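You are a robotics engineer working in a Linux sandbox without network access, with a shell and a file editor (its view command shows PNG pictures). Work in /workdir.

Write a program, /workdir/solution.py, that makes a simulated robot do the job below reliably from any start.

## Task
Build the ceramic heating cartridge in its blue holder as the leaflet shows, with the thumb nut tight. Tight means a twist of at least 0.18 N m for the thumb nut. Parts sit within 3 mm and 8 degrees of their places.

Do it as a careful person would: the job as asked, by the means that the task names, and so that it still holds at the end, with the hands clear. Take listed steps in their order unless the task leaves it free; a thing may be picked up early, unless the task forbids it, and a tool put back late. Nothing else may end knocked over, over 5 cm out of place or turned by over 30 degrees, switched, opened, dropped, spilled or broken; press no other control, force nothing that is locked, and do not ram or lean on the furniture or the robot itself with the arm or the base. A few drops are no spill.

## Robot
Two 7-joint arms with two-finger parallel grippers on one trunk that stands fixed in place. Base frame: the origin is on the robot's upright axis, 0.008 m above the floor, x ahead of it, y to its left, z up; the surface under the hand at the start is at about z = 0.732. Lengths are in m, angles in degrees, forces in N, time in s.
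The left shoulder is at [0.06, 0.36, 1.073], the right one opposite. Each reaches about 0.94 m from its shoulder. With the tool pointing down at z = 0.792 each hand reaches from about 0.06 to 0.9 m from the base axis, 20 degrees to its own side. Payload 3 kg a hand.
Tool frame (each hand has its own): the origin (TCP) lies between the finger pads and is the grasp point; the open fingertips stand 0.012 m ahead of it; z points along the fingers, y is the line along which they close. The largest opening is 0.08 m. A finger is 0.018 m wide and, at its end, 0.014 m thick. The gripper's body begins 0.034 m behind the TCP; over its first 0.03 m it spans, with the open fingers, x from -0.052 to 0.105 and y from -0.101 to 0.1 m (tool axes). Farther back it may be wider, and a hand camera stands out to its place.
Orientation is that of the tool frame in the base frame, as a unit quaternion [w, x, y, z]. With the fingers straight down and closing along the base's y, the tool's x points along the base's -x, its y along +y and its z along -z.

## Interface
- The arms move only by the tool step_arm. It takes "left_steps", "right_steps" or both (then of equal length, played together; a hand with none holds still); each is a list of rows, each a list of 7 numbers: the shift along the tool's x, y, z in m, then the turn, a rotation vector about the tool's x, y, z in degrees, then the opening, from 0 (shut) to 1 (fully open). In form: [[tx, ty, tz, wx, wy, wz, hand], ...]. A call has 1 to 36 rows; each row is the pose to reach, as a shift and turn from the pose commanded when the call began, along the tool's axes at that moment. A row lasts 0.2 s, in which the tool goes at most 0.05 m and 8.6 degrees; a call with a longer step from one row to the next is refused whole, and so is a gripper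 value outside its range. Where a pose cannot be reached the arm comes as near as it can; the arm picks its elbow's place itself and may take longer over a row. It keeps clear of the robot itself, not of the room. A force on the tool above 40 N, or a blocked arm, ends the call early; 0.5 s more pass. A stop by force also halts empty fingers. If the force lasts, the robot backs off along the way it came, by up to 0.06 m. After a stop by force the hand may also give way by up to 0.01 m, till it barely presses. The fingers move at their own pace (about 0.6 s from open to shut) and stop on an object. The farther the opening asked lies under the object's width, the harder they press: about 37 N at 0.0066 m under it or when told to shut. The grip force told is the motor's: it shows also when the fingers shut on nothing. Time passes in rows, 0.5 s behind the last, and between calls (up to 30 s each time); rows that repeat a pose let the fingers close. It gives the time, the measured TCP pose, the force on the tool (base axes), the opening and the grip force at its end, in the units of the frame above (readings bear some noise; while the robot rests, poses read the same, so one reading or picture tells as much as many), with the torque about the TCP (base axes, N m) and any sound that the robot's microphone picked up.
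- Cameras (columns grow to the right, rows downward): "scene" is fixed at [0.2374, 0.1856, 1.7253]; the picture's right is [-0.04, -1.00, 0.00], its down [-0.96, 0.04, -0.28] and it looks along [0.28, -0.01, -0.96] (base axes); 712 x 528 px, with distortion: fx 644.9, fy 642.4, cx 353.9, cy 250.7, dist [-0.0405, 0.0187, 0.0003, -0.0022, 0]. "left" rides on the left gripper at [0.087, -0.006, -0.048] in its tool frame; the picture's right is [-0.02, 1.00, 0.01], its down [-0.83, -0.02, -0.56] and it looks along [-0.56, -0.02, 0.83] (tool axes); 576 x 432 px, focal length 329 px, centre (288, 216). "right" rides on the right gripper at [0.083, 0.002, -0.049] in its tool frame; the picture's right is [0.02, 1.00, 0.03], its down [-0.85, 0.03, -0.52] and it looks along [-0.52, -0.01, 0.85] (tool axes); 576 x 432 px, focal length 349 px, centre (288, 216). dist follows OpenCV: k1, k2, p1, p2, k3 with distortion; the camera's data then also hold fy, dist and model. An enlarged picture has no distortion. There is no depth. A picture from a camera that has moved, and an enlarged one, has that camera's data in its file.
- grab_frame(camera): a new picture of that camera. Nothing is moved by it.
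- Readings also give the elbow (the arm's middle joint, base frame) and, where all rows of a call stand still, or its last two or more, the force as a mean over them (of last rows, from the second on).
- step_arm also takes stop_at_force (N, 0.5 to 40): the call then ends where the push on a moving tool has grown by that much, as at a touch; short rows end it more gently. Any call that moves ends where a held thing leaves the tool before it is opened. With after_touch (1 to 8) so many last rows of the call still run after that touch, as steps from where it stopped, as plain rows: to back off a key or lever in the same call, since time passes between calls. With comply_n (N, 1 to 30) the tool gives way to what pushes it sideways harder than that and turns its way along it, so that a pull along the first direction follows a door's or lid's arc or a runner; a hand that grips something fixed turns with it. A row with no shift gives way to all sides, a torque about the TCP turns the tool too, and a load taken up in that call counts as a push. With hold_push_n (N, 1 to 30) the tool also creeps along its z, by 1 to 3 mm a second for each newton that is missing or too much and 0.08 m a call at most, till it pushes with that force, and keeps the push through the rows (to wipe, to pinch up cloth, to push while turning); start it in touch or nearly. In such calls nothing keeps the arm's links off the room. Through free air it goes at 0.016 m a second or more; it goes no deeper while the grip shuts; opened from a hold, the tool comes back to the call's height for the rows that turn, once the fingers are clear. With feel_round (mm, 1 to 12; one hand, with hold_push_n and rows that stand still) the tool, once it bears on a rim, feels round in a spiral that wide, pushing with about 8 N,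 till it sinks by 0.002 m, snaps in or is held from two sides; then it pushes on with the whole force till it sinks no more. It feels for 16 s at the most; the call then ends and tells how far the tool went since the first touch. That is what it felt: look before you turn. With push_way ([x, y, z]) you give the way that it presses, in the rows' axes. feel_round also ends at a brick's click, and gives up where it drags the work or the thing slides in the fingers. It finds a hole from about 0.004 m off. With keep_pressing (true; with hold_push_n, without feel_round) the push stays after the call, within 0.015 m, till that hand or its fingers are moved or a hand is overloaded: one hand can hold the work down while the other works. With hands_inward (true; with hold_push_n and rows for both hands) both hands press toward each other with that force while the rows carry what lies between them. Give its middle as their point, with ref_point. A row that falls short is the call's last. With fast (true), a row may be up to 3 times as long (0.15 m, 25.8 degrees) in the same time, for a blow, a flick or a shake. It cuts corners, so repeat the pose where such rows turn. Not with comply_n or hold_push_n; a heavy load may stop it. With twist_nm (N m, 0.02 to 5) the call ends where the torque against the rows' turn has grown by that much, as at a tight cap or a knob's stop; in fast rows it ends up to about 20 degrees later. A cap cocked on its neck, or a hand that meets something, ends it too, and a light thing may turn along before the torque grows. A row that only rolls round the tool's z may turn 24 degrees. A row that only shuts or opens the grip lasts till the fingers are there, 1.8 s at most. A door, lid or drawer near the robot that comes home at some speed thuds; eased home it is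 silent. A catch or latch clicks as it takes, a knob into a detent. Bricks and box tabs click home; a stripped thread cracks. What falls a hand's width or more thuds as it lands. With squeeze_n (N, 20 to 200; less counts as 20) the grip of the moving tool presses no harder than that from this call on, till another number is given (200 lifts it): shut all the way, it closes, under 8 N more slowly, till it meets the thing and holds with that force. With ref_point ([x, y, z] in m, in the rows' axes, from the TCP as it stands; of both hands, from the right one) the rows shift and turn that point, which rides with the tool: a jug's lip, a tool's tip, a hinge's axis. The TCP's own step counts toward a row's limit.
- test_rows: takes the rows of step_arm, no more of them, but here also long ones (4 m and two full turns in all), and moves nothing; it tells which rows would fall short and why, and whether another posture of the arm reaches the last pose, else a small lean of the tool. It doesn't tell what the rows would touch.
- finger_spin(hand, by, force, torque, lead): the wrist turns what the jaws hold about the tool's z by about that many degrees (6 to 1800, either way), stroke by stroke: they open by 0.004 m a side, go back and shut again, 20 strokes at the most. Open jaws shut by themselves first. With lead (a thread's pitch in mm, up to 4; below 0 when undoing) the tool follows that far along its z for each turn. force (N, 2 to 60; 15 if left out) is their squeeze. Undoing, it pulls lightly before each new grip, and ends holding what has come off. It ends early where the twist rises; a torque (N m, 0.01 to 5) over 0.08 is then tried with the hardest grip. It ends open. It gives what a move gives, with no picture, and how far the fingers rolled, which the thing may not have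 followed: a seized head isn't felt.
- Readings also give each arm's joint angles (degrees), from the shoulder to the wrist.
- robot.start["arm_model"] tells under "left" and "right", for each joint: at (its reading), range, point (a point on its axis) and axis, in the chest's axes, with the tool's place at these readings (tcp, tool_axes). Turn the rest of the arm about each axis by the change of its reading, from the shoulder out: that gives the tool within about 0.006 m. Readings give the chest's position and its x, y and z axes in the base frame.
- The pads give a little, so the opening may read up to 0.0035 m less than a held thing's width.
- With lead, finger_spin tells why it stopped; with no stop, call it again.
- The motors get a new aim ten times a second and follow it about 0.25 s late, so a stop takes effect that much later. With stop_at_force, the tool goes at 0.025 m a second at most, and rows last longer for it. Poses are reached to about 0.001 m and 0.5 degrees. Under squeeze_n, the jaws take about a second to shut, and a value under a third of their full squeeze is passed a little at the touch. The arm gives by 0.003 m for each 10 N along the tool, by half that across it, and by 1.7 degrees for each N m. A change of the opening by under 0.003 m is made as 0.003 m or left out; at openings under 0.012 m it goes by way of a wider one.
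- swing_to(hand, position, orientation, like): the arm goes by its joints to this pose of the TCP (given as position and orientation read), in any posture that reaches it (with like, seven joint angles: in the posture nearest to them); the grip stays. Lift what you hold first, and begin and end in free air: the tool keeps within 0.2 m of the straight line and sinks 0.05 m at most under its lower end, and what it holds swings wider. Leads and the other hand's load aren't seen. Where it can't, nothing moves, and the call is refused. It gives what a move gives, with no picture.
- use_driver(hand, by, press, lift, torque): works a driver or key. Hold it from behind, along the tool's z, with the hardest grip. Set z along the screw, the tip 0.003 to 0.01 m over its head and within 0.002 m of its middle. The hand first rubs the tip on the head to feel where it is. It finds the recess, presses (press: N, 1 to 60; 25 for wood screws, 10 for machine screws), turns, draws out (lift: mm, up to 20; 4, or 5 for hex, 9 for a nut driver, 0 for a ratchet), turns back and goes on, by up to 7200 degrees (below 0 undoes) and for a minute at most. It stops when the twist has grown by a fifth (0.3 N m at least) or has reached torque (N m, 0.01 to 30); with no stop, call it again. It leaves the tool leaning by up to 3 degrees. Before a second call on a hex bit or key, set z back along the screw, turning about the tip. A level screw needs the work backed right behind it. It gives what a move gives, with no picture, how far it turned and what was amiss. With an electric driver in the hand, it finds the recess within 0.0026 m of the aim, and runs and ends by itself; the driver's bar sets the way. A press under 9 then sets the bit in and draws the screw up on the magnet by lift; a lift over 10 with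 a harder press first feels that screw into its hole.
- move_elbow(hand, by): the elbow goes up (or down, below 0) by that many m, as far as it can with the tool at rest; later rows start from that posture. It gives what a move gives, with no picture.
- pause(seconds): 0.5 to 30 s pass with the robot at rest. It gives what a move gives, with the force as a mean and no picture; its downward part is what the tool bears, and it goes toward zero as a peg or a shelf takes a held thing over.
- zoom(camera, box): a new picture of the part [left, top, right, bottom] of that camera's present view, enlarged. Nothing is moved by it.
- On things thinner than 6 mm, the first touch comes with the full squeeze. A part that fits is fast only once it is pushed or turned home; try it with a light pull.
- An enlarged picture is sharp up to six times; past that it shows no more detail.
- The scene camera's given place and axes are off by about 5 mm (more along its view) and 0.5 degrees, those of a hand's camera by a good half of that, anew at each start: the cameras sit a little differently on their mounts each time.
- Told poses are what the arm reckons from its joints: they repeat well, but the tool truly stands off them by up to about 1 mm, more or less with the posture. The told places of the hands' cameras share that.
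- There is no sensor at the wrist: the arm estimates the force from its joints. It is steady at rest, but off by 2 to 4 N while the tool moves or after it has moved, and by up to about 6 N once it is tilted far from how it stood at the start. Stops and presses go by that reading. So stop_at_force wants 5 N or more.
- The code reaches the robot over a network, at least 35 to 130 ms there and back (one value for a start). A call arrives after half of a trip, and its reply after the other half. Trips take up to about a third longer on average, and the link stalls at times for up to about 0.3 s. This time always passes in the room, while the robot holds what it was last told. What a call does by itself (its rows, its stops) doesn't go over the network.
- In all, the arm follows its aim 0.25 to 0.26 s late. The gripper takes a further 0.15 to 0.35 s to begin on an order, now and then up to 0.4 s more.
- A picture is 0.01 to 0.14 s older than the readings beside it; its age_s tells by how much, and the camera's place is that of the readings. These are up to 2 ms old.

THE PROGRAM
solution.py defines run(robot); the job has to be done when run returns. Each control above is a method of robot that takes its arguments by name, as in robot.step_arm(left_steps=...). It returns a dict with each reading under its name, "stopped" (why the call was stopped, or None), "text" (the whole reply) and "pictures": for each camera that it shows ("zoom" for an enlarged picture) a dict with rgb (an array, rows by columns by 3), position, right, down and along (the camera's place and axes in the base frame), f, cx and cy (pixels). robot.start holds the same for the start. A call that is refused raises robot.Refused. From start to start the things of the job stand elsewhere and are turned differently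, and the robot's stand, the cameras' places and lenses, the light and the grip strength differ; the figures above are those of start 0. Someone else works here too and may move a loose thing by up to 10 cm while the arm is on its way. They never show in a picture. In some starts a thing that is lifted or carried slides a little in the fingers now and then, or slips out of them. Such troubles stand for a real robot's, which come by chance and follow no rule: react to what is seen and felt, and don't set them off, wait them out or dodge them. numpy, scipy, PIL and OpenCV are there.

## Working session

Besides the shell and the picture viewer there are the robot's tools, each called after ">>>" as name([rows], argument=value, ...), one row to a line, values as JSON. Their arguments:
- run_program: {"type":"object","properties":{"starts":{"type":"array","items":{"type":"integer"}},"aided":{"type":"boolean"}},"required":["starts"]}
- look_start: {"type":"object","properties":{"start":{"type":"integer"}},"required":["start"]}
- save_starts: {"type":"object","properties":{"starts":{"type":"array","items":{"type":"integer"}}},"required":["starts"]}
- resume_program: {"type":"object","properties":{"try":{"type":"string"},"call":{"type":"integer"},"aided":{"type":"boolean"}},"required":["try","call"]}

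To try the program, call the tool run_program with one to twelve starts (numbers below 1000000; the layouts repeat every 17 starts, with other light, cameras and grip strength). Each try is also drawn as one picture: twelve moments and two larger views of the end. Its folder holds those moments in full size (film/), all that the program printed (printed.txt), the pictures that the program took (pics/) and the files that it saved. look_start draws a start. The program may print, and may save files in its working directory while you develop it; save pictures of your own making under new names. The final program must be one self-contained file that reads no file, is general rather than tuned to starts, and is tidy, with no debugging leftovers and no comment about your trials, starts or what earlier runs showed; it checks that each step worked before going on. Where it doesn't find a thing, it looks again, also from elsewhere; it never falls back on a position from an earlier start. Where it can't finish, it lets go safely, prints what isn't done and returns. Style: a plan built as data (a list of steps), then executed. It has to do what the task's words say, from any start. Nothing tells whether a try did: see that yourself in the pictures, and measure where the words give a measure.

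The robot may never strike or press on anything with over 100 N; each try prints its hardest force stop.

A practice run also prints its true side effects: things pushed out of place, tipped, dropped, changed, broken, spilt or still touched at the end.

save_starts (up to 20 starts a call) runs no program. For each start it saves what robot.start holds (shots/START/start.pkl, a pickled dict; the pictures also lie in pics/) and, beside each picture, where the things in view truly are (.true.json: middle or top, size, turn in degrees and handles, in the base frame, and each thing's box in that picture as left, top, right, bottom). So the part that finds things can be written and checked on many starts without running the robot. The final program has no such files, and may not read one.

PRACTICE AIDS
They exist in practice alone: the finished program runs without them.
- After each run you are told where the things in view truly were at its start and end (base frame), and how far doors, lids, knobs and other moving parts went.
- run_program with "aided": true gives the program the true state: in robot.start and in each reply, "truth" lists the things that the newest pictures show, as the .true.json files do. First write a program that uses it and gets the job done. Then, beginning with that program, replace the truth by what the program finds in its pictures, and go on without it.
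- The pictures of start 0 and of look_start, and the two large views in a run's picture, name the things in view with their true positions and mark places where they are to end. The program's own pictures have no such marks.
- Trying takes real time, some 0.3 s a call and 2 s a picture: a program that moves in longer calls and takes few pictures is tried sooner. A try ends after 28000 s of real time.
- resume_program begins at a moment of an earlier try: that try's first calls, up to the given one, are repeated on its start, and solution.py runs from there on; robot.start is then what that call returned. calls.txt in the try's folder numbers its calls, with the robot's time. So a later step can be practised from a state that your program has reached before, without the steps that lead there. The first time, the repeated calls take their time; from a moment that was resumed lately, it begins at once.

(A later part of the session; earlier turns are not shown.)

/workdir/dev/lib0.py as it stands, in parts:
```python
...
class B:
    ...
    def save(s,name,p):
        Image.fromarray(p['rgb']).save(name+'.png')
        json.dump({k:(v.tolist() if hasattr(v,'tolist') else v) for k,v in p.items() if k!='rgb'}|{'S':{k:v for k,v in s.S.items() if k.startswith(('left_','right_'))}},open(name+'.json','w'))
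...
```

```bash
cd /workdir && cat src/35* src/40* src/45* src/50*
```

```text
# ---------------------------------------------------------------- the robot's own body

def hand_boxes(opening):
    """The hand as boxes (x range, y range, z range) in the tool frame."""
    gap = opening / 2
    fingers = [box for side in (-1, 1) for box in (
        ((-9, 9), sorted((side * gap, side * (gap + 14))), (-10, 12)),
        ((-11, 11), sorted((side * (gap + 4), side * (gap + 27))), (-36, -10)))]
    body = [((-20, 20), (-101, 101), (-60, -35)), ((-34, 32), (-104, 104), (-135, -60)),
            ((-52, -20), (-20, 20), (-92, -39))]
    camera = [((32, 55), (-9, 9), (-108, -82)), ((55, 76), (-9, 9), (-96, -70)), ((75, 115), (-24, 24), (-88, -45))]
    return np.array(fingers + body + camera, float)


def box_gaps(boxes, points):
    """How far each point is from the nearest of the boxes."""
    points = points[..., None, :]
    outside = np.maximum(np.maximum(boxes[..., 0] - points, points - boxes[..., 1]), 0)
    return np.sqrt(np.square(outside).sum(axis=-1).min(axis=-1))


class Linkage:
    """The joints of one arm. Its methods work on many postures at once."""

    LINK_RADII = np.array([60, 60, 60, 60, 50, 35, 35, 52, 55, 48, 50, 50, 45])

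    def __init__(self, model, chest, side):
        self.inward = -1 if side == "left" else 1
        self.at, self.limits = np.array(model["at"]), np.array(model["range"]).T
        self.points = chest.place(np.array(model["point"]) * 1000)
        self.axes = unit(np.array(model["axis"]) @ chest.R.T)
        self.tool = chest @ Pose(np.array(model["tcp"]) * 1000, np.array(model["tool_axes"]).T)
        self.shoulder = self.points[1]
        self.span = np.linalg.norm(np.diff(self.points[[1, 3, 4]], axis=0), axis=1).sum()
        self.roll_sense = -np.sign(self.axes[6] @ self.tool.R[:, 2])

    def forward(self, joints):
        """The joints' points and axes, and the tool's position and axes."""
        R, shift, points, axes = np.tile(np.eye(3), (len(joints), 1, 1)), 0, [], []
        for point, axis, angles in zip(self.points, self.axes, (joints - self.at).T):
            points.append(R @ point + shift)
            axes.append(R @ axis)
            R = R @ rotation(np.outer(angles, axis))
            shift = points[-1] - R @ point
        return np.array(points), np.array(axes), R @ self.tool.p + shift, R @ self.tool.R

    def follow(self, joints, positions, rotations, rounds=5):
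        """The postures that the least turn of the joints leads to, and the leeway that is left in them.

        The leeway counts degrees to the joints' stops and mm to a stretched arm alike.
        """
        for _ in range(rounds):
            points, axes, p, R = self.forward(joints)
            error = np.c_[(positions - p) / 300, np.radians(rotation_vector(rotations @ R.swapaxes(1, 2)))]
            slopes = np.dstack([np.cross(axes, p - points) / 300, axes]).transpose(1, 2, 0)
            pull = np.linalg.solve(slopes @ slopes.swapaxes(1, 2) + 1e-3 * np.eye(6), error[..., None])
            joints = np.clip(joints + np.clip(np.degrees(slopes * pull).sum(axis=1), -25, 25), *self.limits)
        spare = np.minimum(joints - self.limits[0], self.limits[1] - joints).min(axis=1)
        stretch = np.linalg.norm(points[4] - self.shoulder, axis=1)
        leeway = np.minimum(spare - 3, self.span - stretch - 5)
        return joints, np.where(np.linalg.norm(error, axis=1) < 0.006, leeway, -99)

    def links(self, joints):
        """The centres of balls of LINK_RADII that cover the arm from the elbow to the flange."""
        points, axes, p, R = self.forward(joints)
        elbow, wrist, across = points[3], points[4], axes[5] * self.inward
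        back = axes[4] * np.sign(np.sum(axes[4] * (elbow - wrist), axis=1, keepdims=True))
        knuckle = p - R[..., 2] * np.sum(R[..., 2] * (p - wrist), axis=1, keepdims=True)
        forearm = [(300, 0), (220, 0), (180, 45), (130, 80), (70, 90), (0, 70), (0, 0)]
        return np.stack([elbow - 55 * axes[3], elbow + 55 * axes[3],
                         *(wrist + back * behind + across * beside for behind, beside in forearm),
                         (wrist + knuckle) / 2, *(knuckle + R[..., 2] * ahead for ahead in (-35, 15, 65))], axis=1)


# ---------------------------------------------------------------- arms

class Setback(Exception):
    """A step did not work out as expected; it may be tried again."""


class Slip(Setback):
    """A part has left the fingers."""


class DeadEnd(Exception):
    """The job can't be finished."""


class Arm:
    """One arm with its gripper and its camera."""

    FULL_OPENING, ROWS_A_CALL = 80.0, 23

    def __init__(self, robot, side, readings):
        self.robot, self.side, self.readings = robot, side, readings
        self.aim = self.pose
        self.opening = min(self.width, self.FULL_OPENING)
        self.lens = robot.grab_frame(camera=side)["pictures"][side]
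        self.told_mount = self.pose.inverse() @ camera_pose(self.lens)
        self.mount_error = Pose()

    @property
    def pose(self):
        axes = Rotation.from_quat(np.roll(self.readings[f"{self.side}_orientation"], -1)).as_matrix()
        return Pose(np.array(self.readings[f"{self.side}_position"]) * 1000, axes)

    @property
    def width(self):
        return self.readings[f"{self.side}_width"] * 1000

    @property
    def force(self):
        return np.array(self.readings[f"{self.side}_force"])

    @property
    def moment(self):
        return np.array(self.readings[f"{self.side}_moment"])

    @property
    def joints(self):
        return np.array(self.readings[f"{self.side}_joint angles"], float)

    @property
    def mount(self):
        return self.told_mount @ self.mount_error

    def call(self, control, **arguments):
        reply = getattr(self.robot, control)(**arguments)
        self.readings.update(reply)
        self.aim = self.pose
        return reply

    def play(self, poses, **options):
        """Runs through these poses, one a row. Returns why it was stopped, or None."""
        for first in range(0, len(poses), self.ROWS_A_CALL):
            start, part = self.aim, poses[first:first + self.ROWS_A_CALL]
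            drift = poses[first - 1].inverse() @ start if first else Pose()
            steps = [start.inverse() @ pose @ drift.toward(Pose(), min(1.0, (k + 1) / min(len(part), 8)))
                     for k, pose in enumerate(part)]
            rows = [[*(step.p / 1000).tolist(), *rotation_vector(step.R).tolist(),
                     float(self.opening / self.FULL_OPENING)] for step in steps]
            reply = self.call("step_arm", **{f"{self.side}_steps": rows}, **options)
            if reply["stopped"]:
                return reply["stopped"]
            short = np.linalg.norm(self.pose.p - part[-1].p)
            if short > 12:
                return "the arm fell short"
            if short < 2 and np.linalg.norm(steps[-1].p) < 40:
                self.aim = part[-1].toward(self.pose, 0.5)
        return None

    def move(self, goal, pace=35.0, **options):
        """Goes straight to a pose, at most pace mm a row."""
        step = self.aim.inverse() @ goal
        count = int(max(np.linalg.norm(step.p) / pace, np.linalg.norm(rotation_vector(step.R)) / 7.5)) + 1
        return self.play([self.aim.toward(goal, (k + 1) / count) for k in range(count)], **options)

    def set_opening(self, opening):
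        self.opening = float(np.clip(opening, 0, self.FULL_OPENING))
        self.play([self.aim] * 3)

    def twists(self, start):
        """Rolls the upright tool on by a quarter turn in small steps, and yields the twist felt after each."""
        for roll in range(5, 95, 5):
            self.move(start @ Pose(R=rotation(UP * roll)))
            yield self.moment[2]

    def view(self, picture):
        """The view for a picture just taken, with the fingers left out."""
        view = View(picture, camera_pose(picture) @ self.mount_error)
        for side in (-1, 1):
            inner = side * (self.width / 2 - 0.5)
            view.hide(self.pose.place(np.vstack([
                box_corners((-10, 10), (inner, inner + side * 16), (-9, 13)),
                box_corners((-12, 12), (inner + side * 8, inner + side * 30), (-36,))])))
        return view

    def look(self, points=None, margin=0.0):
        """A picture from this hand, enlarged on the given points."""
        if points is None:
            return self.view(self.robot.grab_frame(camera=self.side)["pictures"][self.side])
        return self.view(zoom(self.robot, self.side, self.lens, self.pose @ self.mount, points, margin))


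def zoom(robot, camera, lens, pose, points, margin):
    """An enlarged picture that holds these points with a margin round them."""
    local = pose.local(np.atleast_2d(points))
    depth = np.maximum(local[:, 2:], 20.0)
    low, high = ((local[:, :2] + sign * margin) * lens["f"] / depth + [lens["cx"], lens["cy"]] for sign in (-1, 1))
    low, high = low.min(axis=0), high.max(axis=0)
    frame = np.array(lens["rgb"].shape[1::-1])
    size = frame * np.clip(np.max((high - low) / frame), 1 / 6, 0.9)
    corner = np.clip((low + high - size) / 2, 0, frame - size)
    return robot.zoom(camera=camera, box=[int(edge) for edge in (*corner, *(corner + size))])["pictures"]["zoom"]


# ---------------------------------------------------------------- what is known of the bench

class Thing:
    """A loose part: where it was last seen, and what each look took it for."""

    def __init__(self, pose, *shapes):
        self.pose, self.votes, self.looks = pose, Counter(shapes), 0

    @property
    def shape(self):
        return max(self.votes, key=self.votes.get)

    @property
    def middle(self):
        return self.pose.place(self.shape.middle)

    @property
    def upright(self):
        return self.pose.tilt < 30


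class Bench:
    """The bench with the holder, the loose parts and what has been built so far."""

    UNSEEN_EDGE = 560.0

    def __init__(self, parts):
        self.parts, self.height, self.scale = parts, BENCH_HEIGHT, 1.0
        self.holder = self.head = None
        self.left_edge = self.front_edge = self.UNSEEN_EDGE
        self.fixtures = np.empty((0, 4))
        self.loose, self.stack = [], []
        self.grasps_tried = np.empty((0, 5))
        self.fallen = set()  # the kinds of part that may not stand upright
        self.unsettled = None  # a place where a part has fallen or tipped and is yet to be looked at

    @property
    def left(self):
        return heading(90 + wrap(self.holder.yaw - 90, 180))

    @property
    def front(self):
        return np.cross(UP, self.left)

    @property
    def seat(self):
        """The terminal head's place in the holder."""
        return self.holder.shifted(UP * POCKET_FLOOR * self.scale)

    @property
    def travel_height(self):
        """The height at which a hand with a part in it passes over the rod."""
        return self.height + (POCKET_FLOOR + ROD_TOP + SPACER.height) * self.scale + 28

    @property
    def stack_top(self):
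        """The height of the stack over the head's underside."""
        return (BLOCK_TOP + sum(shape.height for shape in self.stack)) * self.scale

    @property
    def bare_rod(self):
        return ROD_TOP * self.scale - self.stack_top

    def set_level(self, height, scale):
        self.height, self.scale = height, scale
        self.holder = self.holder.at_height(height)
        self.head = self.head and self.head.at_height(self.seat.p[2])
        for thing in self.loose:
            thing.pose = self.grounded(thing.shape, thing.pose)

    def under(self, point):
        return np.append(point[:2], self.height)

    def grounded(self, shape, pose):
        return pose.at_height(resting(shape, self.under(pose.p), pose.R, self.scale).p[2])

    def from_edges(self, points):
        offset = points - self.holder.p
        return np.minimum(self.left_edge - offset @ self.left, self.front_edge - offset @ self.front)

    def from_wall(self, points):
        """The wall stands a finger's breadth beyond the bench's left edge."""
        return self.left_edge + 5 - (points - self.holder.p) @ self.left

    def lies_open(self, place, eye):
        """Whether a place is on the bench's free top, with nothing tall between it and an eye."""
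        on_holder = np.all(abs(self.holder.local(place)[:2]) < np.array([56, 46]) * self.scale)
        rods = [thing.pose for thing in self.all_of(HEAD) if apart(thing.pose.p, place) > 40] + [self.head]
        return (self.from_edges(place) > 0 and apart(place, self.holder.p) < self.UNSEEN_EDGE and not on_holder
                and min(passing_gap(start, place, self.fixtures) for start in (eye, self.holder.p + UP * 20)) > 6
                and all(passing_gap(eye, place + UP * 14, self.bulk(HEAD, rod)) > 8 for rod in rods if rod))

    def bulk(self, shape, pose):
        own = shape.bulk() * self.scale
        return balls(pose.place(own[:, :3]), own[:, 3])

    def obstacles(self, but=None):
        """Balls (x, y, z, radius) over everything on the bench but what stands at one place."""
        placed = [(thing.shape, thing.pose) for thing in self.loose] + self.built()
        placed = [(shape, pose) for shape, pose in placed if but is None or apart(pose.p, but) > 10]
        return np.vstack([self.fixtures, self.bulk(HOLDER, self.holder), *itertools.starmap(self.bulk, placed)])

    def built(self):
        """The shapes and poses of the parts in the holder, from the bottom up."""
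        if self.head is None:
            return []
        levels = np.cumsum([0, BLOCK_TOP, *(shape.height for shape in self.stack)]) * self.scale
        return [(shape, self.head.shifted(UP * level)) for shape, level in zip([HEAD, *self.stack], levels)]

    def all_of(self, shape):
        return [thing for thing in self.loose if thing.shape is shape]

    def missing(self, upright=False):
        """The parts that are neither built in nor known to be on the bench (or to stand upright on it)."""
        known = [thing.shape for thing in self.loose if thing.upright or not upright]
        return list((Counter(self.parts) - Counter(known + [shape for shape, _ in self.built()])).elements())

    def tries_like(self, grasp):
        """How often a grasp much like this one has been tried; the same lean from another side counts for less."""
        tried = self.grasps_tried
        tried = tried[(apart(tried, grasp) < 15) & (abs(tried[:, 4] - grasp[4]) < 5)]
        return np.sum(np.where(abs(wrap(tried[:, 3] - grasp[3])) < 25, 1, 0.3))

    def note(self, shape, pose, weight):
        """Enters a sighting; whatever was thought to stand in its way has evidently gone."""
        middle = pose.place(shape.middle)
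        thing = next((thing for thing in self.loose if apart(thing.middle, middle) < 12), Thing(pose))
        thing.pose = self.grounded(shape, pose)
        thing.votes[shape] += weight * (1 if shape in (SPACER, WASHER) else 2)  # glare can make any kind look pale
        thing.looks += 1
        self.loose = [other for other in self.loose if apart(other.middle, middle) > 22] + [thing]
        return thing


# ---------------------------------------------------------------- moving over the bench

class Worker(Arm):
    """An arm that knows the bench and thinks its moves through before it makes them."""

    MARGIN = 3.0
    WIDE_BERTH, NARROW_BERTH = 8.0, -4.0  # for the links, on top of the margins that tall obstacles are given

    def __init__(self, robot, side, readings, bench):
        super().__init__(robot, side, readings)
        chest = Pose(np.array(readings["chest position"]) * 1000, np.array(readings["chest axes"]).T)
        self.linkage = Linkage(readings["arm_model"][side], chest, side)
        self.bench, self.partner = bench, None
        self.load = self.grip = None  # the thing in the fingers, and its pose in the tool frame
        self.calibrated, self.berth = False, self.WIDE_BERTH

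    @property
    def home(self):
        """Where the arm waits, out of its partner's way."""
        shoulder = Pose(self.linkage.shoulder).at_height(BENCH_HEIGHT + 360).p
        if self.side == "right":
            return np.array([*(shoulder + [390, -90, 0]), 20, 0])
        inward = max(230 - self.bench.from_wall(shoulder), 0)
        return np.array([*(shoulder - self.bench.front * 440 - self.bench.left * inward), -45, 0])

    @property
    def held(self):
        return self.pose @ self.grip

    @property
    def easy_yaw(self):
        """The yaw at which the wrist would stand in the middle of its range."""
        return self.pose.yaw + self.linkage.roll_sense * (self.linkage.limits[:, 6].mean() - self.joints[6])

    def in_sight(self, shape, grip):
        """The share of a held part's outline that lies above the lower edge of this hand's picture."""
        outline = shape.outline(grip.local(self.mount.p) / self.bench.scale)[:, :3] * self.bench.scale
        _, down, ahead = self.mount.local(grip.place(outline)).T
        return np.mean(self.lens["cy"] + self.lens["f"] * down / ahead < len(self.lens["rgb"]) - 2)

    def bulk(self):
        links = balls(self.linkage.links(self.joints[None])[0], Linkage.LINK_RADII + 25)
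        return np.vstack([links, balls([self.pose.place(UP * -70)], 150)])

    def raised(self, stances, height):
        """The stances lifted to a height, and drawn in a little where the arm is stretched far."""
        lift, inward = np.maximum(height - stances[:, 2:3], 0), self.linkage.shoulder[:2] - stances[:, :2]
        slant = np.clip((np.linalg.norm(inward, axis=1, keepdims=True) - 700) / 400, 0, 0.2)
        return np.c_[stances[:, :2] + unit(inward) * slant * lift, stances[:, 2:]] + RISE * lift

    def route(self, joints, start, goal, height):
        """The corners of the ways up, across and down, turning as the wrist's range allows."""
        shoulder = self.linkage.shoulder[:2]
        swing = wrap(bearing(goal[:, :2] - shoulder) - bearing(start[:, :2] - shoulder))
        middle = start[:, 3] + swing + self.linkage.roll_sense * (self.linkage.limits[:, 6].mean() - joints[:, 6])
        goal = np.c_[goal[:, :3], middle + wrap(goal[:, 3] - middle), goal[:, 4]]
        straight = ((apart(start, goal) < 12) & (abs(goal - start)[:, 3:].max(axis=1) < 12))[:, None]
        return [start, *(np.where(straight, start, self.raised(stance, height)) for stance in (start, goal)), goal]

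    def room_for_hand(self, stances, opening, obstacles):
        """How far the hand keeps from the obstacles and the wall in each stance."""
        positions, axes, boxes = stances[:, :3], tool_axes(*stances[:, 3:].T), hand_boxes(opening)
        offsets = obstacles[:, :3] - positions[:, None]
        rows, columns = np.nonzero(np.linalg.norm(offsets + 50 * axes[:, None, :, 2], axis=2) < 170 + obstacles[:, 3])
        local = np.einsum("ni,nij->nj", offsets[rows, columns], axes[rows])
        corners = np.vstack([box_corners(*box) for box in boxes])
        room = self.bench.from_wall(positions[:, None] + corners @ axes.swapaxes(1, 2)).min(axis=1)
        np.minimum.at(room, rows, box_gaps(boxes, local) - obstacles[columns, 3])
        return room

    def room_for_links(self, joints, obstacles):
        centres = self.linkage.links(joints)
        tall = obstacles[obstacles[:, 2] > self.bench.height + 70]
        gaps = (cdist(centres.reshape(-1, 3), tall[:, :3]) - tall[:, 3]).min(axis=1).reshape(len(joints), -1)
        gaps = np.min([gaps, self.bench.from_wall(centres), centres[..., 2] - self.bench.height - 20], axis=0)
        return (gaps - Linkage.LINK_RADII - self.berth).min(axis=1)

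    def rehearse(self, stops, height=None):
        """The least room on each of many tours, negative where the arm can't make it.

        A stop is (a stance for each tour, the opening on the way there, a place that may be touched).
        """
        count = len(stops[0][0])
        joints, stance = np.tile(self.joints, (count, 1)), np.tile(self.pose.stance, (count, 1))
        room = np.full(count, 30.0)
        for goal, opening, touching in stops:
            obstacles = np.vstack([self.bench.obstacles(but=touching), self.partner.bulk()])
            for corner in self.route(joints, stance, goal, height or self.bench.travel_height)[1:]:
                steps = int(np.ceil(np.max(abs(corner - stance) / [45, 45, 60, 14, 20]) - 1e-3))
                for stance in np.linspace(stance, corner, steps + 1)[1:]:
                    joints, leeway = self.linkage.follow(joints, stance[:, :3], tool_axes(*stance[:, 3:].T))
                    room = np.min([room, leeway, self.room_for_links(joints, obstacles),
                                   self.room_for_hand(stance, opening, obstacles)], axis=0)
                if room.max() < 0:
                    return room
        return room

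    def leaves_room(self, stops, wanted, touching=None, height=None):
        """Which of many tours leave the wanted room, or as much as the arm has on rising from here."""
        risen = self.raised(self.pose.stance[None], height or self.bench.travel_height) + RISE
        here, room = (self.rehearse([(stop, self.width, touching) for stop in tour], height)
                      for tour in ([risen], stops))
        return room >= np.clip(here[0] - 1, -4, wanted)

    def travel(self, goal, touching=None, height=None):
        """Goes up, across and down to a stance; if need be with the hand upright, or by way of its home."""
        upright = self.raised(np.array([self.pose.stance, goal]), height or self.bench.travel_height) * [1, 1, 1, 1, 0]
        for tour in ([goal], [*upright, goal], [self.home, goal]):
            if self.leaves_room([stop[None] for stop in tour], 0, touching, height)[0]:
                for stop in tour:
                    self.glide(stop, height)
                return
        raise Setback(f"the {self.side} arm has no free way to {goal[:3].round()}")

    def glide(self, goal, height=None):
        """Follows the route to a stance without asking whether it is free."""
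        corners = np.vstack(self.route(self.joints[None], self.aim.stance[None], goal[None],
                                       height or self.bench.travel_height))
        pace, poses = 25 if self.load else 35, []
        for start, end in zip(corners, corners[1:]):
            rows = max(np.linalg.norm((end - start)[:3]) / pace, np.linalg.norm((end - start)[3:]) / 7)
            poses += [Pose.of(stance) for stance in np.linspace(start, end, int(rows + 1.999))[1:]]
        stopped = self.play(poses)
        if stopped:
            raise Setback(f"the {self.side} arm was stopped on its way: {stopped}")

    def rise(self):
        """Goes up to where the hand clears everything on the bench."""
        if self.pose.p[2] < self.bench.travel_height - 2:
            self.move(Pose.of(self.raised(self.aim.stance[None], self.bench.travel_height)[0]), 12)

    def relax(self):
        """Turns the elbow back up, the raised hand staying put, when it has crept round to one side."""
        if abs(self.joints[2]) < 20:
            return
        self.rise()
        obstacles = np.vstack([self.bench.obstacles(), self.partner.bulk()])
        for _ in range(round(abs(self.joints[2]) / 22)):
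            twist = np.clip(self.joints[2], -22, 22)
            joints, leeway = self.linkage.follow(self.joints[None] + [twist, 0, -twist, 0, 0, 0, 0],
                                                 self.pose.p[None], self.pose.R[None], rounds=8)
            if leeway[0] < 5 or self.room_for_links(joints, obstacles)[0] < 0:
                return
            self.call("swing_to", hand=self.side, position=self.readings[f"{self.side}_position"],
                      orientation=self.readings[f"{self.side}_orientation"], like=joints[0].tolist())

    def vantage(self, point, height, yaw, lean=0.0, off_centre=(0, 0)):
        """The stance at a height from which the camera has a point in view."""
        camera = Pose(R=tool_axes(yaw, lean)) @ self.mount
        sight = camera.R @ [*off_centre, 1]
        return np.array([*(point - camera.p - sight * (point[2] - camera.p[2] - height) / sight[2]), yaw, lean])

    def tour(self, stances):
        """Stops at those of the stances that can be reached, in one sweep of the wrist."""
        stances, count = np.array(stances), len(stances)
        now = np.tile(self.pose.stance, (count, 1))
        turn = self.route(np.tile(self.joints, (count, 1)), now, stances, 0)[-1][:, 3] - now[:, 3]
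        for stance in stances[np.argsort(turn if turn.min() + turn.max() > 0 else -turn)]:
            self.relax()
            if len(self.reachable([stance])):
                self.glide(stance)
                yield stance

    def reachable(self, stances):
        stances = np.array(stances)
        return stances[self.leaves_room([stances], 12)]
```

```bash
cd /workdir && python3 - <<'E'
from PIL import Image, ImageDraw
n="120_left 132_zoom 133_zoom 138_left 162_left 174_zoom 175_zoom 177_zoom 178_zoom 184_left 186_left 190_left".split()
W,H=480,360
im=Image.new('RGB',(W*4,H*3))
for i,k in enumerate(n):
    p=Image.open(f'runs/060_start181/pics/{k}.png').convert('RGB').resize((W,H))
    ImageDraw.Draw(p).text((4,4),k,fill=(255,255,0))
    im.paste(p,(i%4*W,i//4*H))
im.save('/tmp/s181.png')
E
cat src/20* | sed -n 1,215p
```

```text
# ---------------------------------------------------------------- shapes of the kit
# Sizes are the kit's proportions; their common scale is measured at run time. A shape's frame
# stands in the middle of its underside. Its outline, for an eye given in that frame, is an array
# of rows (point, direction) along the edges that this eye can see.

ROD_TOP, THREAD_FOOT, PIN_TOP, BLOCK_TOP = 200.0, 185.0, 171.5, 28.0
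ROD_RADIUS, PIN_RADIUS, PIN_OFFSET, BLOCK_HALF = 2.8, 1.55, 11.5, 22.0
POCKET_FLOOR, POCKET_RIM, POCKET_HALF = 8.0, 20.0, 23.0
THREAD_PITCH, NUT_TRAVEL, COLLAR_RADIUS = 1.0, 6.0, 7.5
PROOF_TORQUE, FINAL_TORQUE = 0.2, 0.4  # N m; 0.18 is asked for, and the arm's reading of it is rough
LEAFLET_SLOPE, LEAFLET_TOP = 1.45, 300.0
TIPS = np.array([[0, 0, ROD_TOP], [-PIN_OFFSET, 0, PIN_TOP], [PIN_OFFSET, 0, PIN_TOP]])
SQUARE = np.array([[1, 1, 0], [-1, 1, 0], [-1, -1, 0], [1, -1, 0]])


def arc(centre, radius, angles):
    a = np.radians(angles)
    flat = np.zeros_like(a)
    return np.c_[centre + radius * np.c_[np.cos(a), np.sin(a), flat], -np.sin(a), np.cos(a), flat]


def circle(centre, radius, count):
    return arc(centre, radius, np.arange(count) * 360 / count)


def line(a, b, count):
    a, b = np.asarray(a, float), np.asarray(b, float)
    share = (np.arange(count)[:, None] + 0.5) / count
    return np.c_[a + share * (b - a), np.tile(unit(b - a), (count, 1))]


def polygon(corners, count):
    return np.vstack([line(a, b, count) for a, b in zip(corners, np.roll(corners, 1, axis=0))])


def flanks(x, radius, foot, top, eye, count):
    """The two side lines of an upright cylinder."""
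    toward = eye - [x, 0, 0]
    half = np.degrees(np.arccos(radius / max(np.hypot(*toward[:2]), radius)))
    feet = arc([x, 0, foot], radius, bearing(toward) + np.array([-half, half]))[:, :3]
    return np.vstack([line(f, f + UP * (top - foot), count if half > 20 else 0) for f in feet])


def rounded_box(half_x, half_y, height, fillet, eye, spacing):
    """The silhouette of a box with rounded edges."""
    half = np.array([half_x, half_y, height / 2]) - fillet
    rows = []
    for k, signs in itertools.product(range(3), itertools.product((-1, 1), repeat=2)):
        side, along = np.insert(signs, k, 0), np.eye(3)[k]
        middle = UP * height / 2 + side * half
        normal = unit(np.cross(along, eye - middle))
        normal *= np.sign(normal @ side)
        if np.all(normal * side >= 0):
            middle = middle + fillet * normal
            length = 2 * half[k] * np.linalg.norm(np.cross(along, unit(eye - middle)))
            rows.append(line(middle - half * along, middle + half * along, int(length / spacing)))
    return np.vstack(rows)


@dataclass(frozen=True)
class Disc:
    """A round part with a bore: a ceramic piece, the washer or the nut."""
    name: str
    radius: float
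    height: float
    bore: float
    chamfer: float = 0.0
    collar: float = 0.0
    pin_holes: bool = False
    grooves: bool = False

    @property
    def face(self):
        return self.height

    @property
    def middle(self):
        return UP * (self.collar + self.height) / 2

    @property
    def fallen(self):
        return FallenDisc(self.name, self.radius, self.height, self.bore, self.chamfer, self.collar)

    def rims(self):
        rims = [(self.height, self.radius), (self.collar, self.radius), (0, COLLAR_RADIUS)]
        return np.vstack([circle(UP * level, radius, 36)[:, :3] for level, radius in rims])

    def outline(self, eye):
        angles = np.arange(64) * 360 / 64
        if self.grooves:
            angles = angles[abs(wrap(angles, 45)) < 15]
        near = np.hypot(*eye[:2]) * np.cos(np.radians(angles - bearing(eye))) > self.radius * 1.2
        edge = self.chamfer * 0.3
        top, foot = self.height - edge, self.collar + edge
        front, back = (top, foot) if eye[2] > self.height / 2 else (foot, top)
        rows = [arc([0, 0, front], self.radius - edge, angles),
                arc([0, 0, back], self.radius - edge, angles[near]),
                flanks(0, self.radius, foot, top, eye, 4),
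                circle(UP * top * (front == top), self.bore + edge, 24)]
        if self.pin_holes:
            rows += [circle([x, 0, front], 2.4, 16) for x in (-PIN_OFFSET, PIN_OFFSET)]
        return np.vstack(rows)

    def bulk(self):
        rims = [circle(UP * level, self.radius - 3.5, 14)[:, :3] for level in np.arange(self.height - 3, 0, -11)]
        return balls(np.vstack([*rims, UP * (self.height - 3)]), 5)


class FallenDisc(Disc):
    """A round part that may have rolled about its axis, and may be seen from any side."""

    @property
    def tilts(self):
        """The tilts at which it can come to rest."""
        return (90, 180, np.degrees(np.arctan2(self.collar, self.radius - COLLAR_RADIUS))) if self.collar else (90,)

    def outline(self, eye):
        rows = np.vstack([super().outline(eye), flanks(0, self.radius, self.collar, self.height, eye, 14)])
        if self.collar:
            angles = np.arange(-180, 180, 10) if eye[2] < 0 else np.arange(-80, 81, 10)
            collar = np.vstack([arc([0, 0, 0], COLLAR_RADIUS, bearing(eye) + angles),
                                flanks(0, COLLAR_RADIUS, 0, self.collar, eye, 6)])
            toward = unit(eye - collar[:, :3])
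            crossing = collar[:, :3] + toward * (self.collar - collar[:, 2:3]) / np.maximum(toward[:, 2:], 1e-3)
            rows = np.vstack([rows, collar[np.hypot(*crossing.T[:2]) > self.radius]])
        spots = np.round(unit(rows[:, :3] - eye) * np.linalg.norm(eye) / (0.12 * self.radius))
        return rows[np.unique(spots, axis=0, return_index=True)[1]]


@dataclass(frozen=True)
class Head:
    """The terminal head, or the stretch of it between two heights."""
    name: str
    foot: float
    height: float
    face: float
    radius: float
    middle = np.zeros(3)

    @staticmethod
    def rims():
        return SQUARE * BLOCK_HALF

    def outline(self, eye):
        rows = [rounded_box(BLOCK_HALF, BLOCK_HALF, BLOCK_TOP, 3, eye, 2)] if not self.foot else []
        foot = max(self.foot, BLOCK_TOP)
        near, far = (bearing(eye) + side + np.linspace(-70, 70, 9) for side in (0, 180))
        for x in (-PIN_OFFSET, PIN_OFFSET):
            if foot < PIN_TOP - 4:
                rows.append(flanks(x, PIN_RADIUS, foot, min(self.height, PIN_TOP - 2), eye, 10))
            if foot < PIN_TOP < self.height:
                rows += [circle([x, 0, PIN_TOP], 0.6, 6), arc([x, 0, PIN_TOP - 2], PIN_RADIUS, near[::2])]
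            if not self.foot:
                rows.append(arc([x, 0, BLOCK_TOP], PIN_RADIUS, near[::2]))
        if foot < THREAD_FOOT:
            rows.append(flanks(0, ROD_RADIUS, foot, min(self.height, THREAD_FOOT), eye, 14))
        if self.height == ROD_TOP:
            rows += [flanks(0, 2.95, THREAD_FOOT + 1, ROD_TOP - 2, eye, 8), circle(UP * ROD_TOP, 2.0, 20),
                     arc(UP * ROD_TOP, 2.0, far)]
        return np.vstack(rows)

    @staticmethod
    def wire_frame():
        """The lines that show from any side: the block's edges, the rod and the pins."""
        corners = SQUARE * (BLOCK_HALF - 1) + UP
        return np.vstack([polygon(corners, 1), polygon(corners + UP * (BLOCK_TOP - 2), 1),
                          *(line(corner, corner + UP * (BLOCK_TOP - 2), 1) for corner in corners),
                          *(line([x, 0, BLOCK_TOP], [x, 0, top], 6) for x, _, top in TIPS)])

    @staticmethod
    def bulk():
        block = box_corners((-16, 0, 16), (-16, 0, 16), (BLOCK_TOP - 7,))
        rods = [line([x, 0, BLOCK_TOP], [x, 0, top + 4], 16)[:, :3] for x, _, top in TIPS]
        return balls(np.vstack([block, *rods]), 9)


@dataclass(frozen=True)
class Holder:
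    """The bolted plate with its square pocket; x runs along its long side."""
    name: str = "blue holder"
    radius: float = 64.0
    height: float = POCKET_RIM
    face: float = POCKET_FLOOR

    @staticmethod
    def outline(eye):
        bolts = [polygon(arc(corner * [40, 30, 0] + UP * 11.8, 5.9, np.arange(30, 360, 60))[:, :3], 2)
                 for corner in SQUARE]
        return np.vstack([rounded_box(50, 40, POCKET_FLOOR, 1.5, eye, 3),
                          polygon(SQUARE * POCKET_HALF + UP * (POCKET_RIM - 0.6), 10), *bolts])

    @staticmethod
    def bulk():
        plate, pocket = polygon(SQUARE * [45, 35, 0] + UP * 7, 9), polygon(SQUARE * 25 + UP * 16, 6)
        return balls(np.vstack([plate, pocket])[:, :3], 6)


HOLDER = Holder()
HEAD = Head("terminal head", 0, ROD_TOP, face=BLOCK_TOP, radius=31)
HEAD_BLOCK = Head("terminal head's block", 0, BLOCK_TOP + 20, face=BLOCK_TOP, radius=36)
ROD_TIP = Head("rod's tip", 150, ROD_TOP, face=ROD_TOP, radius=20)
SPACER = Disc("white spacer", 19, 22, 3.5, pin_holes=True)
SEGMENT = Disc("wound segment", 19, 22, 3.5, pin_holes=True, grooves=True)
END_PIECE = Disc("brown end piece", 19, 18, 3.5, pin_holes=True)
WASHER = Disc("thick washer", 14, 8, 3.5, chamfer=0.4)
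NUT = Disc("thumb nut", 13, 18, 3.2, chamfer=0.3, collar=8)
CERAMICS = (SPACER, SEGMENT, END_PIECE)


def resting(shape, place, axes, scale):
    """The pose in which a part with these axes touches a level surface, its middle over a place on it."""
    lowest = np.min(shape.rims() @ axes[2]) * scale
    return Pose(place - axes @ shape.middle * scale, axes).at_height(place[2] - lowest)
```

View /tmp/s181.png

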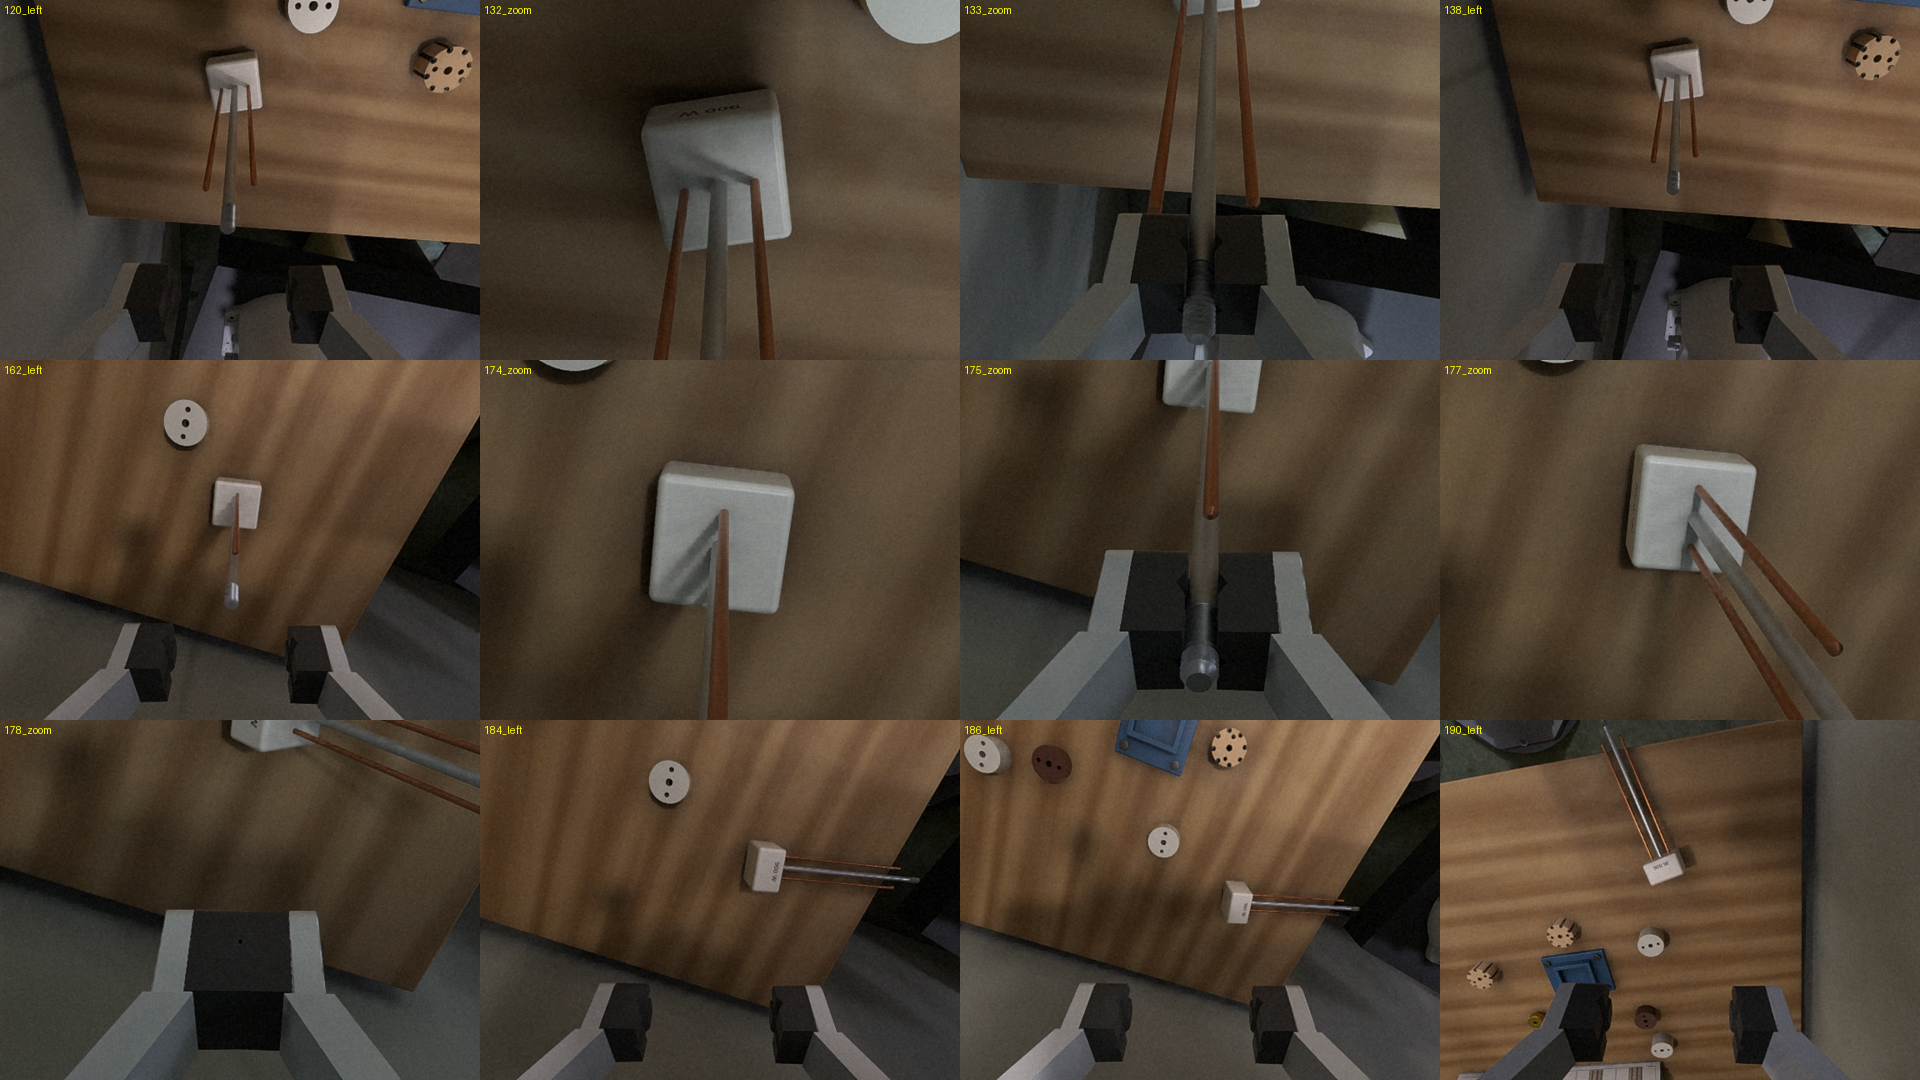

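```bash
cd /workdir && cat dev/evraise.py; cat dev/mock.py; cat dev/dbg.py; ls dev
```

```text
"""coverage of raising a lying head, perfect vision"""
exec(open('/workdir/dev/mock.py').read().split("def sim(a)")[0])
def sim(a):
    s,seed=a; start,T,F=world(s); R=Mock(start); R.w=6; J=Job(R,[HEAD,*STACK]); B=J.bench; rng=np.random.default_rng(seed*100+s)
    B.holder=Pose(*OUT[s][:2]); B.scale=OUT[s][2]; B.height=B.holder.p[2]; B.left_edge,B.front_edge=350,300; B.fixtures=F
    for t in T:
        for k in KINDS:
            if k.name==t['name']: B.note(k,Pose(np.array(t['centre'])*1e3,rotation(UP*t['yaw'])),1)
    h=B.all_of(HEAD)[0]; B.loose.remove(h)
    for _ in range(200):
        p=B.holder.p+(h.pose.p-B.holder.p)*rng.uniform(0,1)+heading(rng.uniform(0,360))*40; d=rng.uniform(0,360)
        pose=Pose(B.under(p)+UP*25,rotation(UP*d)@rotation(np.array([0,96,0]))@rotation(UP*90*rng.integers(2)))
        O=B.obstacles(); K=B.bulk(HEAD,pose)
        if (cdist(K[:,:3],O[:,:3])-O[:,3]-K[:,3:]).min()>-8 and B.from_edges(K[:,:3]).min()>-20: break
    globals()['find_strayed_head']=lambda *a,L=[(pose,0),(pose,1)]:L.pop(); Arm.look=lambda *a:None
    J.arm.berth=float(os.environ.get("BERTH",8)); J.helper.glide(J.helper.home,SURVEY_HEIGHT); J.arm.glide(np.array([*B.holder.p[:2],1060,-40,0]),1060); B.unsettled=B.under(p); t0=time.time()
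    try: J.stand_head_up(); r='ok' if B.all_of(HEAD) else 'last resort'
    except (Setback,DeadEnd) as e: r=str(e)
    if r!='ok' or R.bad: print(a,p.round(),round(d),r,R.bad,'%.0fs'%(time.time()-t0),flush=True)
    return r
if __name__=='__main__':
    with Pool(2) as P: print(Counter(P.map(sim,[(s,int(k)) for k in sys.argv[1:] for s in range(10,27)],1)))
"""offline planner test with perfect vision"""
exec(open('/workdir/dev/lib.py').read())
cv2.setNumThreads(1)
from multiprocessing import Pool
import os
OUT=pickle.load(open('/tmp/out.pkl','rb'))
def world(s):
    f=f'/tmp/world{s}.pkl'
    if not os.path.exists(f):
        D=data(s); V=[mkview(r) for r in D['wide']]
        B=Bench([]); B.holder=Pose(*OUT[s][:2]); B.scale=OUT[s][2]; B.height=B.holder.p[2]; B.left_edge,B.front_edge=350,300
        pickle.dump((D['start'],D['truth'],find_fixtures(V,B)),open(f,'wb'))
    return pickle.load(open(f,'rb'))
class Mock:
    def __init__(s,start):
        s.start=start; s.S=dict(start); ch=Pose(np.array(start['chest position'])*1e3); s.rows=0; s.bad=0
        s.K={a:Linkage(start['arm_model'][a],ch,a) for a in('left','right')}
    def pose(s,a): return Pose(np.array(s.S[a+'_position'])*1e3,Rotation.from_quat(np.roll(s.S[a+'_orientation'],-1)).as_matrix())
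    def grab_frame(s,camera):
        c=s.pose(camera)@Pose([87,0,-48],Rotation.from_matrix(np.array([[0,1,0],[-.83,0,-.56],[-.56,0,.83]]).T).as_matrix())
        return {'pictures':{camera:dict(position=c.p/1e3,right=c.R[:,0],down=c.R[:,1],along=c.R[:,2],f=340,cx=288,cy=216,rgb=np.zeros((432,576,3)))}}
    def step_arm(s,**k):
        a='left' if 'left_steps' in k else 'right'; P0=s.pose(a); q=np.array([s.S[a+'_joint angles']])
        for r in k[a+'_steps']:
            P=P0@Pose(np.array(r[:3])*1e3,rotation(r[3:6])); q,ok=s.K[a].follow(q,P.p[None],P.R[None]); s.rows+=1
            s.bad+=np.linalg.norm(s.K[a].forward(q)[2][0]-P.p)>1
        s.S.update({a+'_position':P.p/1e3,a+'_orientation':np.roll(Rotation.from_matrix(P.R).as_quat(),1),a+'_joint angles':q[0],a+'_width':r[6]*.08 or s.w/1e3,'stopped':None}); return s.S
    def swing_to(s,hand,like,**k): s.S[hand+'_joint angles']=like; return s.S
    def finger_spin(s,**k): return {**s.S,'stopped':'twist'}
    def pause(s,**k): return s.S
def sim(a):
    s,seed=a; start,T,F=world(s); R=Mock(start); J=Job(R,[HEAD,*STACK]); B=J.bench; rng=np.random.default_rng(seed*100+s)
    B.holder=Pose(*OUT[s][:2]); B.scale=OUT[s][2]; B.height=B.holder.p[2]; B.left_edge,B.front_edge=350,300; B.fixtures=F
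    for t in T:
        for k in KINDS:
            if k.name==t['name']: B.note(k,Pose(np.array(t['centre'])*1e3,rotation(UP*(t['yaw']+(rng.uniform(0,180) if seed else 0)))),1)
    if seed:
        for t in B.loose:
            for _ in range(20):
                p=t.pose.p+heading(rng.uniform(0,360))*rng.uniform(30,100); O=B.obstacles(but=t.pose.p)
                if (apart(O,p)-O[:,3]).min()>t.shape.radius+8 and B.from_edges(p)>30: t.pose=Pose(p,t.pose.R); break
    notes=[]; G=globals(); pt=PT
    def plan(arm,things,*a,**k):
        r=pt(arm,things,*a,**k)
        if r: R.w=5.6 if r.thing.shape is HEAD else r.thing.shape.radius*2; notes.append(('' if k.get('onto_rod') or k.get('keyed') else '>'+arm.side[0].upper())+'!'*('most_fall' in k)+r.thing.shape.name[:3]+'%d'%r.grasp[4])
        return r
    G['plan_transfer']=plan; G['calibrate']=lambda arm,shape,pose,*a:(pose,1); G['measure']=lambda arm,shape,pose,*a,**k:(pose,1.)
    Job.confirm=lambda *a:True; Job.check_grip=lambda *a:None; Job.sight_rod=lambda *a:None; Job.find_top_part=lambda *a:True
    t0=time.time(); J.helper.glide(J.helper.home,SURVEY_HEIGHT); J.arm.glide(np.array([*B.holder.p[:2],1060,-40,0]),1060)
    for shape in [HEAD,*STACK]:
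        try: J.seat_head() if shape is HEAD else J.thread(shape)
        except Setback as e:
            notes.append(f'FAIL {e} '+str([(np.round([-(t.pose.p-B.holder.p)@B.front,(t.pose.p-B.holder.p)@B.left]).tolist(),t.pose.p[:2].round().tolist()) for t in B.all_of(shape)])); break
    print(a,' '.join(notes),'rows',R.rows,'bad',R.bad,'%.0fs'%(time.time()-t0),flush=True)
    return J if __name__!='__main__' else None
PT=plan_transfer
if __name__=='__main__':
    with Pool(2) as P: P.map(sim,[(s,int(k)) for k in sys.argv[1:] for s in range(10,27)],1)


# ======== development harness (not part of the solution)
import pickle as _pk, time as _time, traceback as _tb, sys as _sys
from PIL import Image as _Im
np.set_printoptions(precision=2,suppress=True,linewidth=200)
Pose.__repr__=lambda s:f"<{s.p.round(2)} yaw {s.yaw:.1f} tilt {s.tilt:.1f}>"
_n=[0]; _log=open('log.txt','w'); _t0=_time.time()
_print=print
def dbg(*a): _print(*a,file=_log,flush=True)
def print(*a):
    if not str(a[0]).startswith('Done'): _print(*a)
    dbg('PRINT',*a,'[%.0fs]'%(_time.time()-_t0))
def overlay(view,shape,pose,scale,text=''):
    im=np.clip(view.rgb*(1.3 if view.rgb.mean()<90 else 1),0,255).astype(np.uint8)
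    if shape:
        P,_=view.outline(shape,pose,scale)
        for u,s in zip(view.project(P),view.shows(P)):
            if np.abs(u).max()<5000: cv2.circle(im,tuple(np.round(u).astype(int).tolist()),1,(0,255,0) if s else (255,0,0),-1)
    cv2.putText(im,text,(4,im.shape[0]-8),0,0.6,(0,255,255),2)
    return im
_fit=fit; DBG={'fit':True}
def _show(views,shape,pose,scale,r,more=''):
    _n[0]+=1; f=_sys._getframe(2)
    while f.f_code.co_name in('measure','measure_head','best_fit','<genexpr>','<listcomp>'): f=f.f_back
    dbg(f'  fit#{_n[0]}',f.f_code.co_name,shape.name,r[0],'sup %.2f'%r[1],'moved',r[0].p-pose.p,more)
    for k,v in enumerate(views):
        _Im.fromarray(overlay(v,shape,r[0],scale,f'{_n[0]} {shape.name} {r[1]:.2f}')).save(f'fit{_n[0]:03d}_{k}.jpg',quality=88)
def fit(views,shape,pose,scale,freedom,reach=1.0):
    r=_fit(views,shape,pose,scale,freedom,reach)
    if DBG['fit']: _show(views,shape,pose,scale,r)
    else: DBG['sup'].append(round(r[1],2))
    return r
_bf=best_fit
def best_fit(views,shape,guesses,scale,freedom,reach=1.0):
    on=DBG['fit']; DBG['fit']=False
    if on: DBG['sup']=[]
    r=_bf(views,shape,guesses,scale,freedom,reach); DBG['fit']=on
    if on: _show(views,shape,guesses[0],scale,r,DBG['sup'])
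    return r
_rec=recognise; _recs=open('recs.pkl','wb')
def recognise(view,place,scale,*a):
    DBG['fit']=False; DBG['sup']=[]; r=_rec(view,place,scale,*a); DBG['fit']=True; _n[0]+=1
    _pk.dump(dict(n=_n[0],png=cv2.imencode('.png',view.rgb)[1],f=view.focal,c=view.centre,p=view.pose.p,R=view.pose.R,clear=np.packbits(view.clear),place=place,scale=scale),_recs); _recs.flush()
    dbg(f'  rec#{_n[0]}',place.round(),r and r[0].name,r and r[1],DBG['sup'])
    _Im.fromarray(overlay(view,*(r or (None,None)),scale,f'{_n[0]} {r and r[0].name}')).save(f'fit{_n[0]:03d}_0.jpg',quality=80)
    return r
def _wrap(name,show,owner=None):
    f=getattr(owner,name) if owner else globals()[name]
    def g(*a,**k):
        t=_time.time(); r=f(*a,**k); dbg(' ',name.upper(),show(r,*a),'(%.1fs)'%(_time.time()-t)); return r
    setattr(owner,name,g) if owner else globals().__setitem__(name,g)
_wrap('calibrate',lambda r,arm,*a:(r,arm.mount_error.p,rotation_vector(arm.mount_error.R)))
_wrap('find_holder',lambda r,*a:r)
_wrap('find_bench_edge',lambda r,*a:r)
_wrap('plan_transfer',lambda r,arm,*a:(arm.side,r and (r.thing.shape.name,r.grasp,r.arrival)))
_wrap('look_around',lambda r,arm,*a:[(t.shape.name[:5],t.looks,t.pose.p[:2].round().tolist()) for t in arm.bench.loose])
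_call=Arm.call
def _c(self,control,**a):
    r=_call(self,control,**a); s=self.side
    ex=[l for l in r['text'].split('\n') if not l.startswith(('left_','right_','time_s','chest','left joints','right joints'))]
    o={k:v for k,v in a.items() if not k.endswith('_steps') and k not in('position','orientation','like','hand')}
    dbg(f"#{self.robot.count} t={r.get('time_s')} {s[0]} {control} n={len(a.get(s+'_steps',[]))} {o or ''} p={self.pose.p} yaw {self.pose.yaw:.1f} lean {self.pose.lean:.1f} w={self.width:.1f} g={r.get(s+'_finger_force')} F={self.force} M={self.moment[2]} q={self.joints.round(0).astype(int)}",(r['stopped'] or '')[:110],[e for e in ex if e!=r['stopped']] or '')
    return r
Arm.call=_c
class _Counted:
    def __init__(s,robot): s.r=robot; s.count=0; s.start=robot.start; s.Refused=robot.Refused
    def __getattr__(s,name):
        def g(**k):
            s.count+=1; r=getattr(s.r,name)(**k)
            if 'truth' in r and name in('zoom','grab_frame'): DBG['truth']=r['truth']
            return r
        return g
_init=Job.__init__
def _i(self,*a): _init(self,*a); DBG['job']=self
Job.__init__=_i
_run=run
def run(robot):
    try: _run(_Counted(robot))
    except Exception: print(_tb.format_exc())
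    j=DBG['job']; P=lambda p:p and (p.p,p.R); b=j.bench
    _pk.dump(dict(height=b.height,scale=b.scale,holder=P(b.holder),head=P(b.head),edges=(b.left_edge,b.front_edge),fixtures=b.fixtures,loose=[(t.shape.name,P(t.pose)) for t in b.loose],stack=[s.name for s in b.stack],readings={k:v for k,v in j.arm.readings.items() if k!='pictures'},mount=[(P(a.told_mount),P(a.mount_error)) for a in (j.arm,j.helper)]),open('state.pkl','wb'))
_wrap('raising_arc',lambda r,*a:(r[0],r[-1]))
_fsh=find_strayed_head
def find_strayed_head(views,place,scale):
    _pk.dump(dict(views=[dict(png=cv2.imencode('.png',v.rgb)[1],f=v.focal,c=v.centre,p=v.pose.p,R=v.pose.R,clear=np.packbits(v.clear)) for v in views],place=place,scale=scale,truth=DBG.get('truth')),open(f'headviews{_n[0]+1}.pkl','wb'))
    return _fsh(views,place,scale)
build.sh
chaos.py
chaos2.py
chaos3.py
chaos4.py
dbg.py
dr.sh
ed.py
evfall.py
evhead.py
evraise.py
evrec.py
grips.py
lib.py
lib0.py
m1.py
m2.py
m3.py
m4.py
map.py
mkset.py
mock.py
mont.py
slips.py
states
t1.py
t2.py
t3.py
t4.py
t5.py
t6.py
t7.py
t8.py
t8a.py
t8b.py
tq.py
tr.sh
v0.py
```

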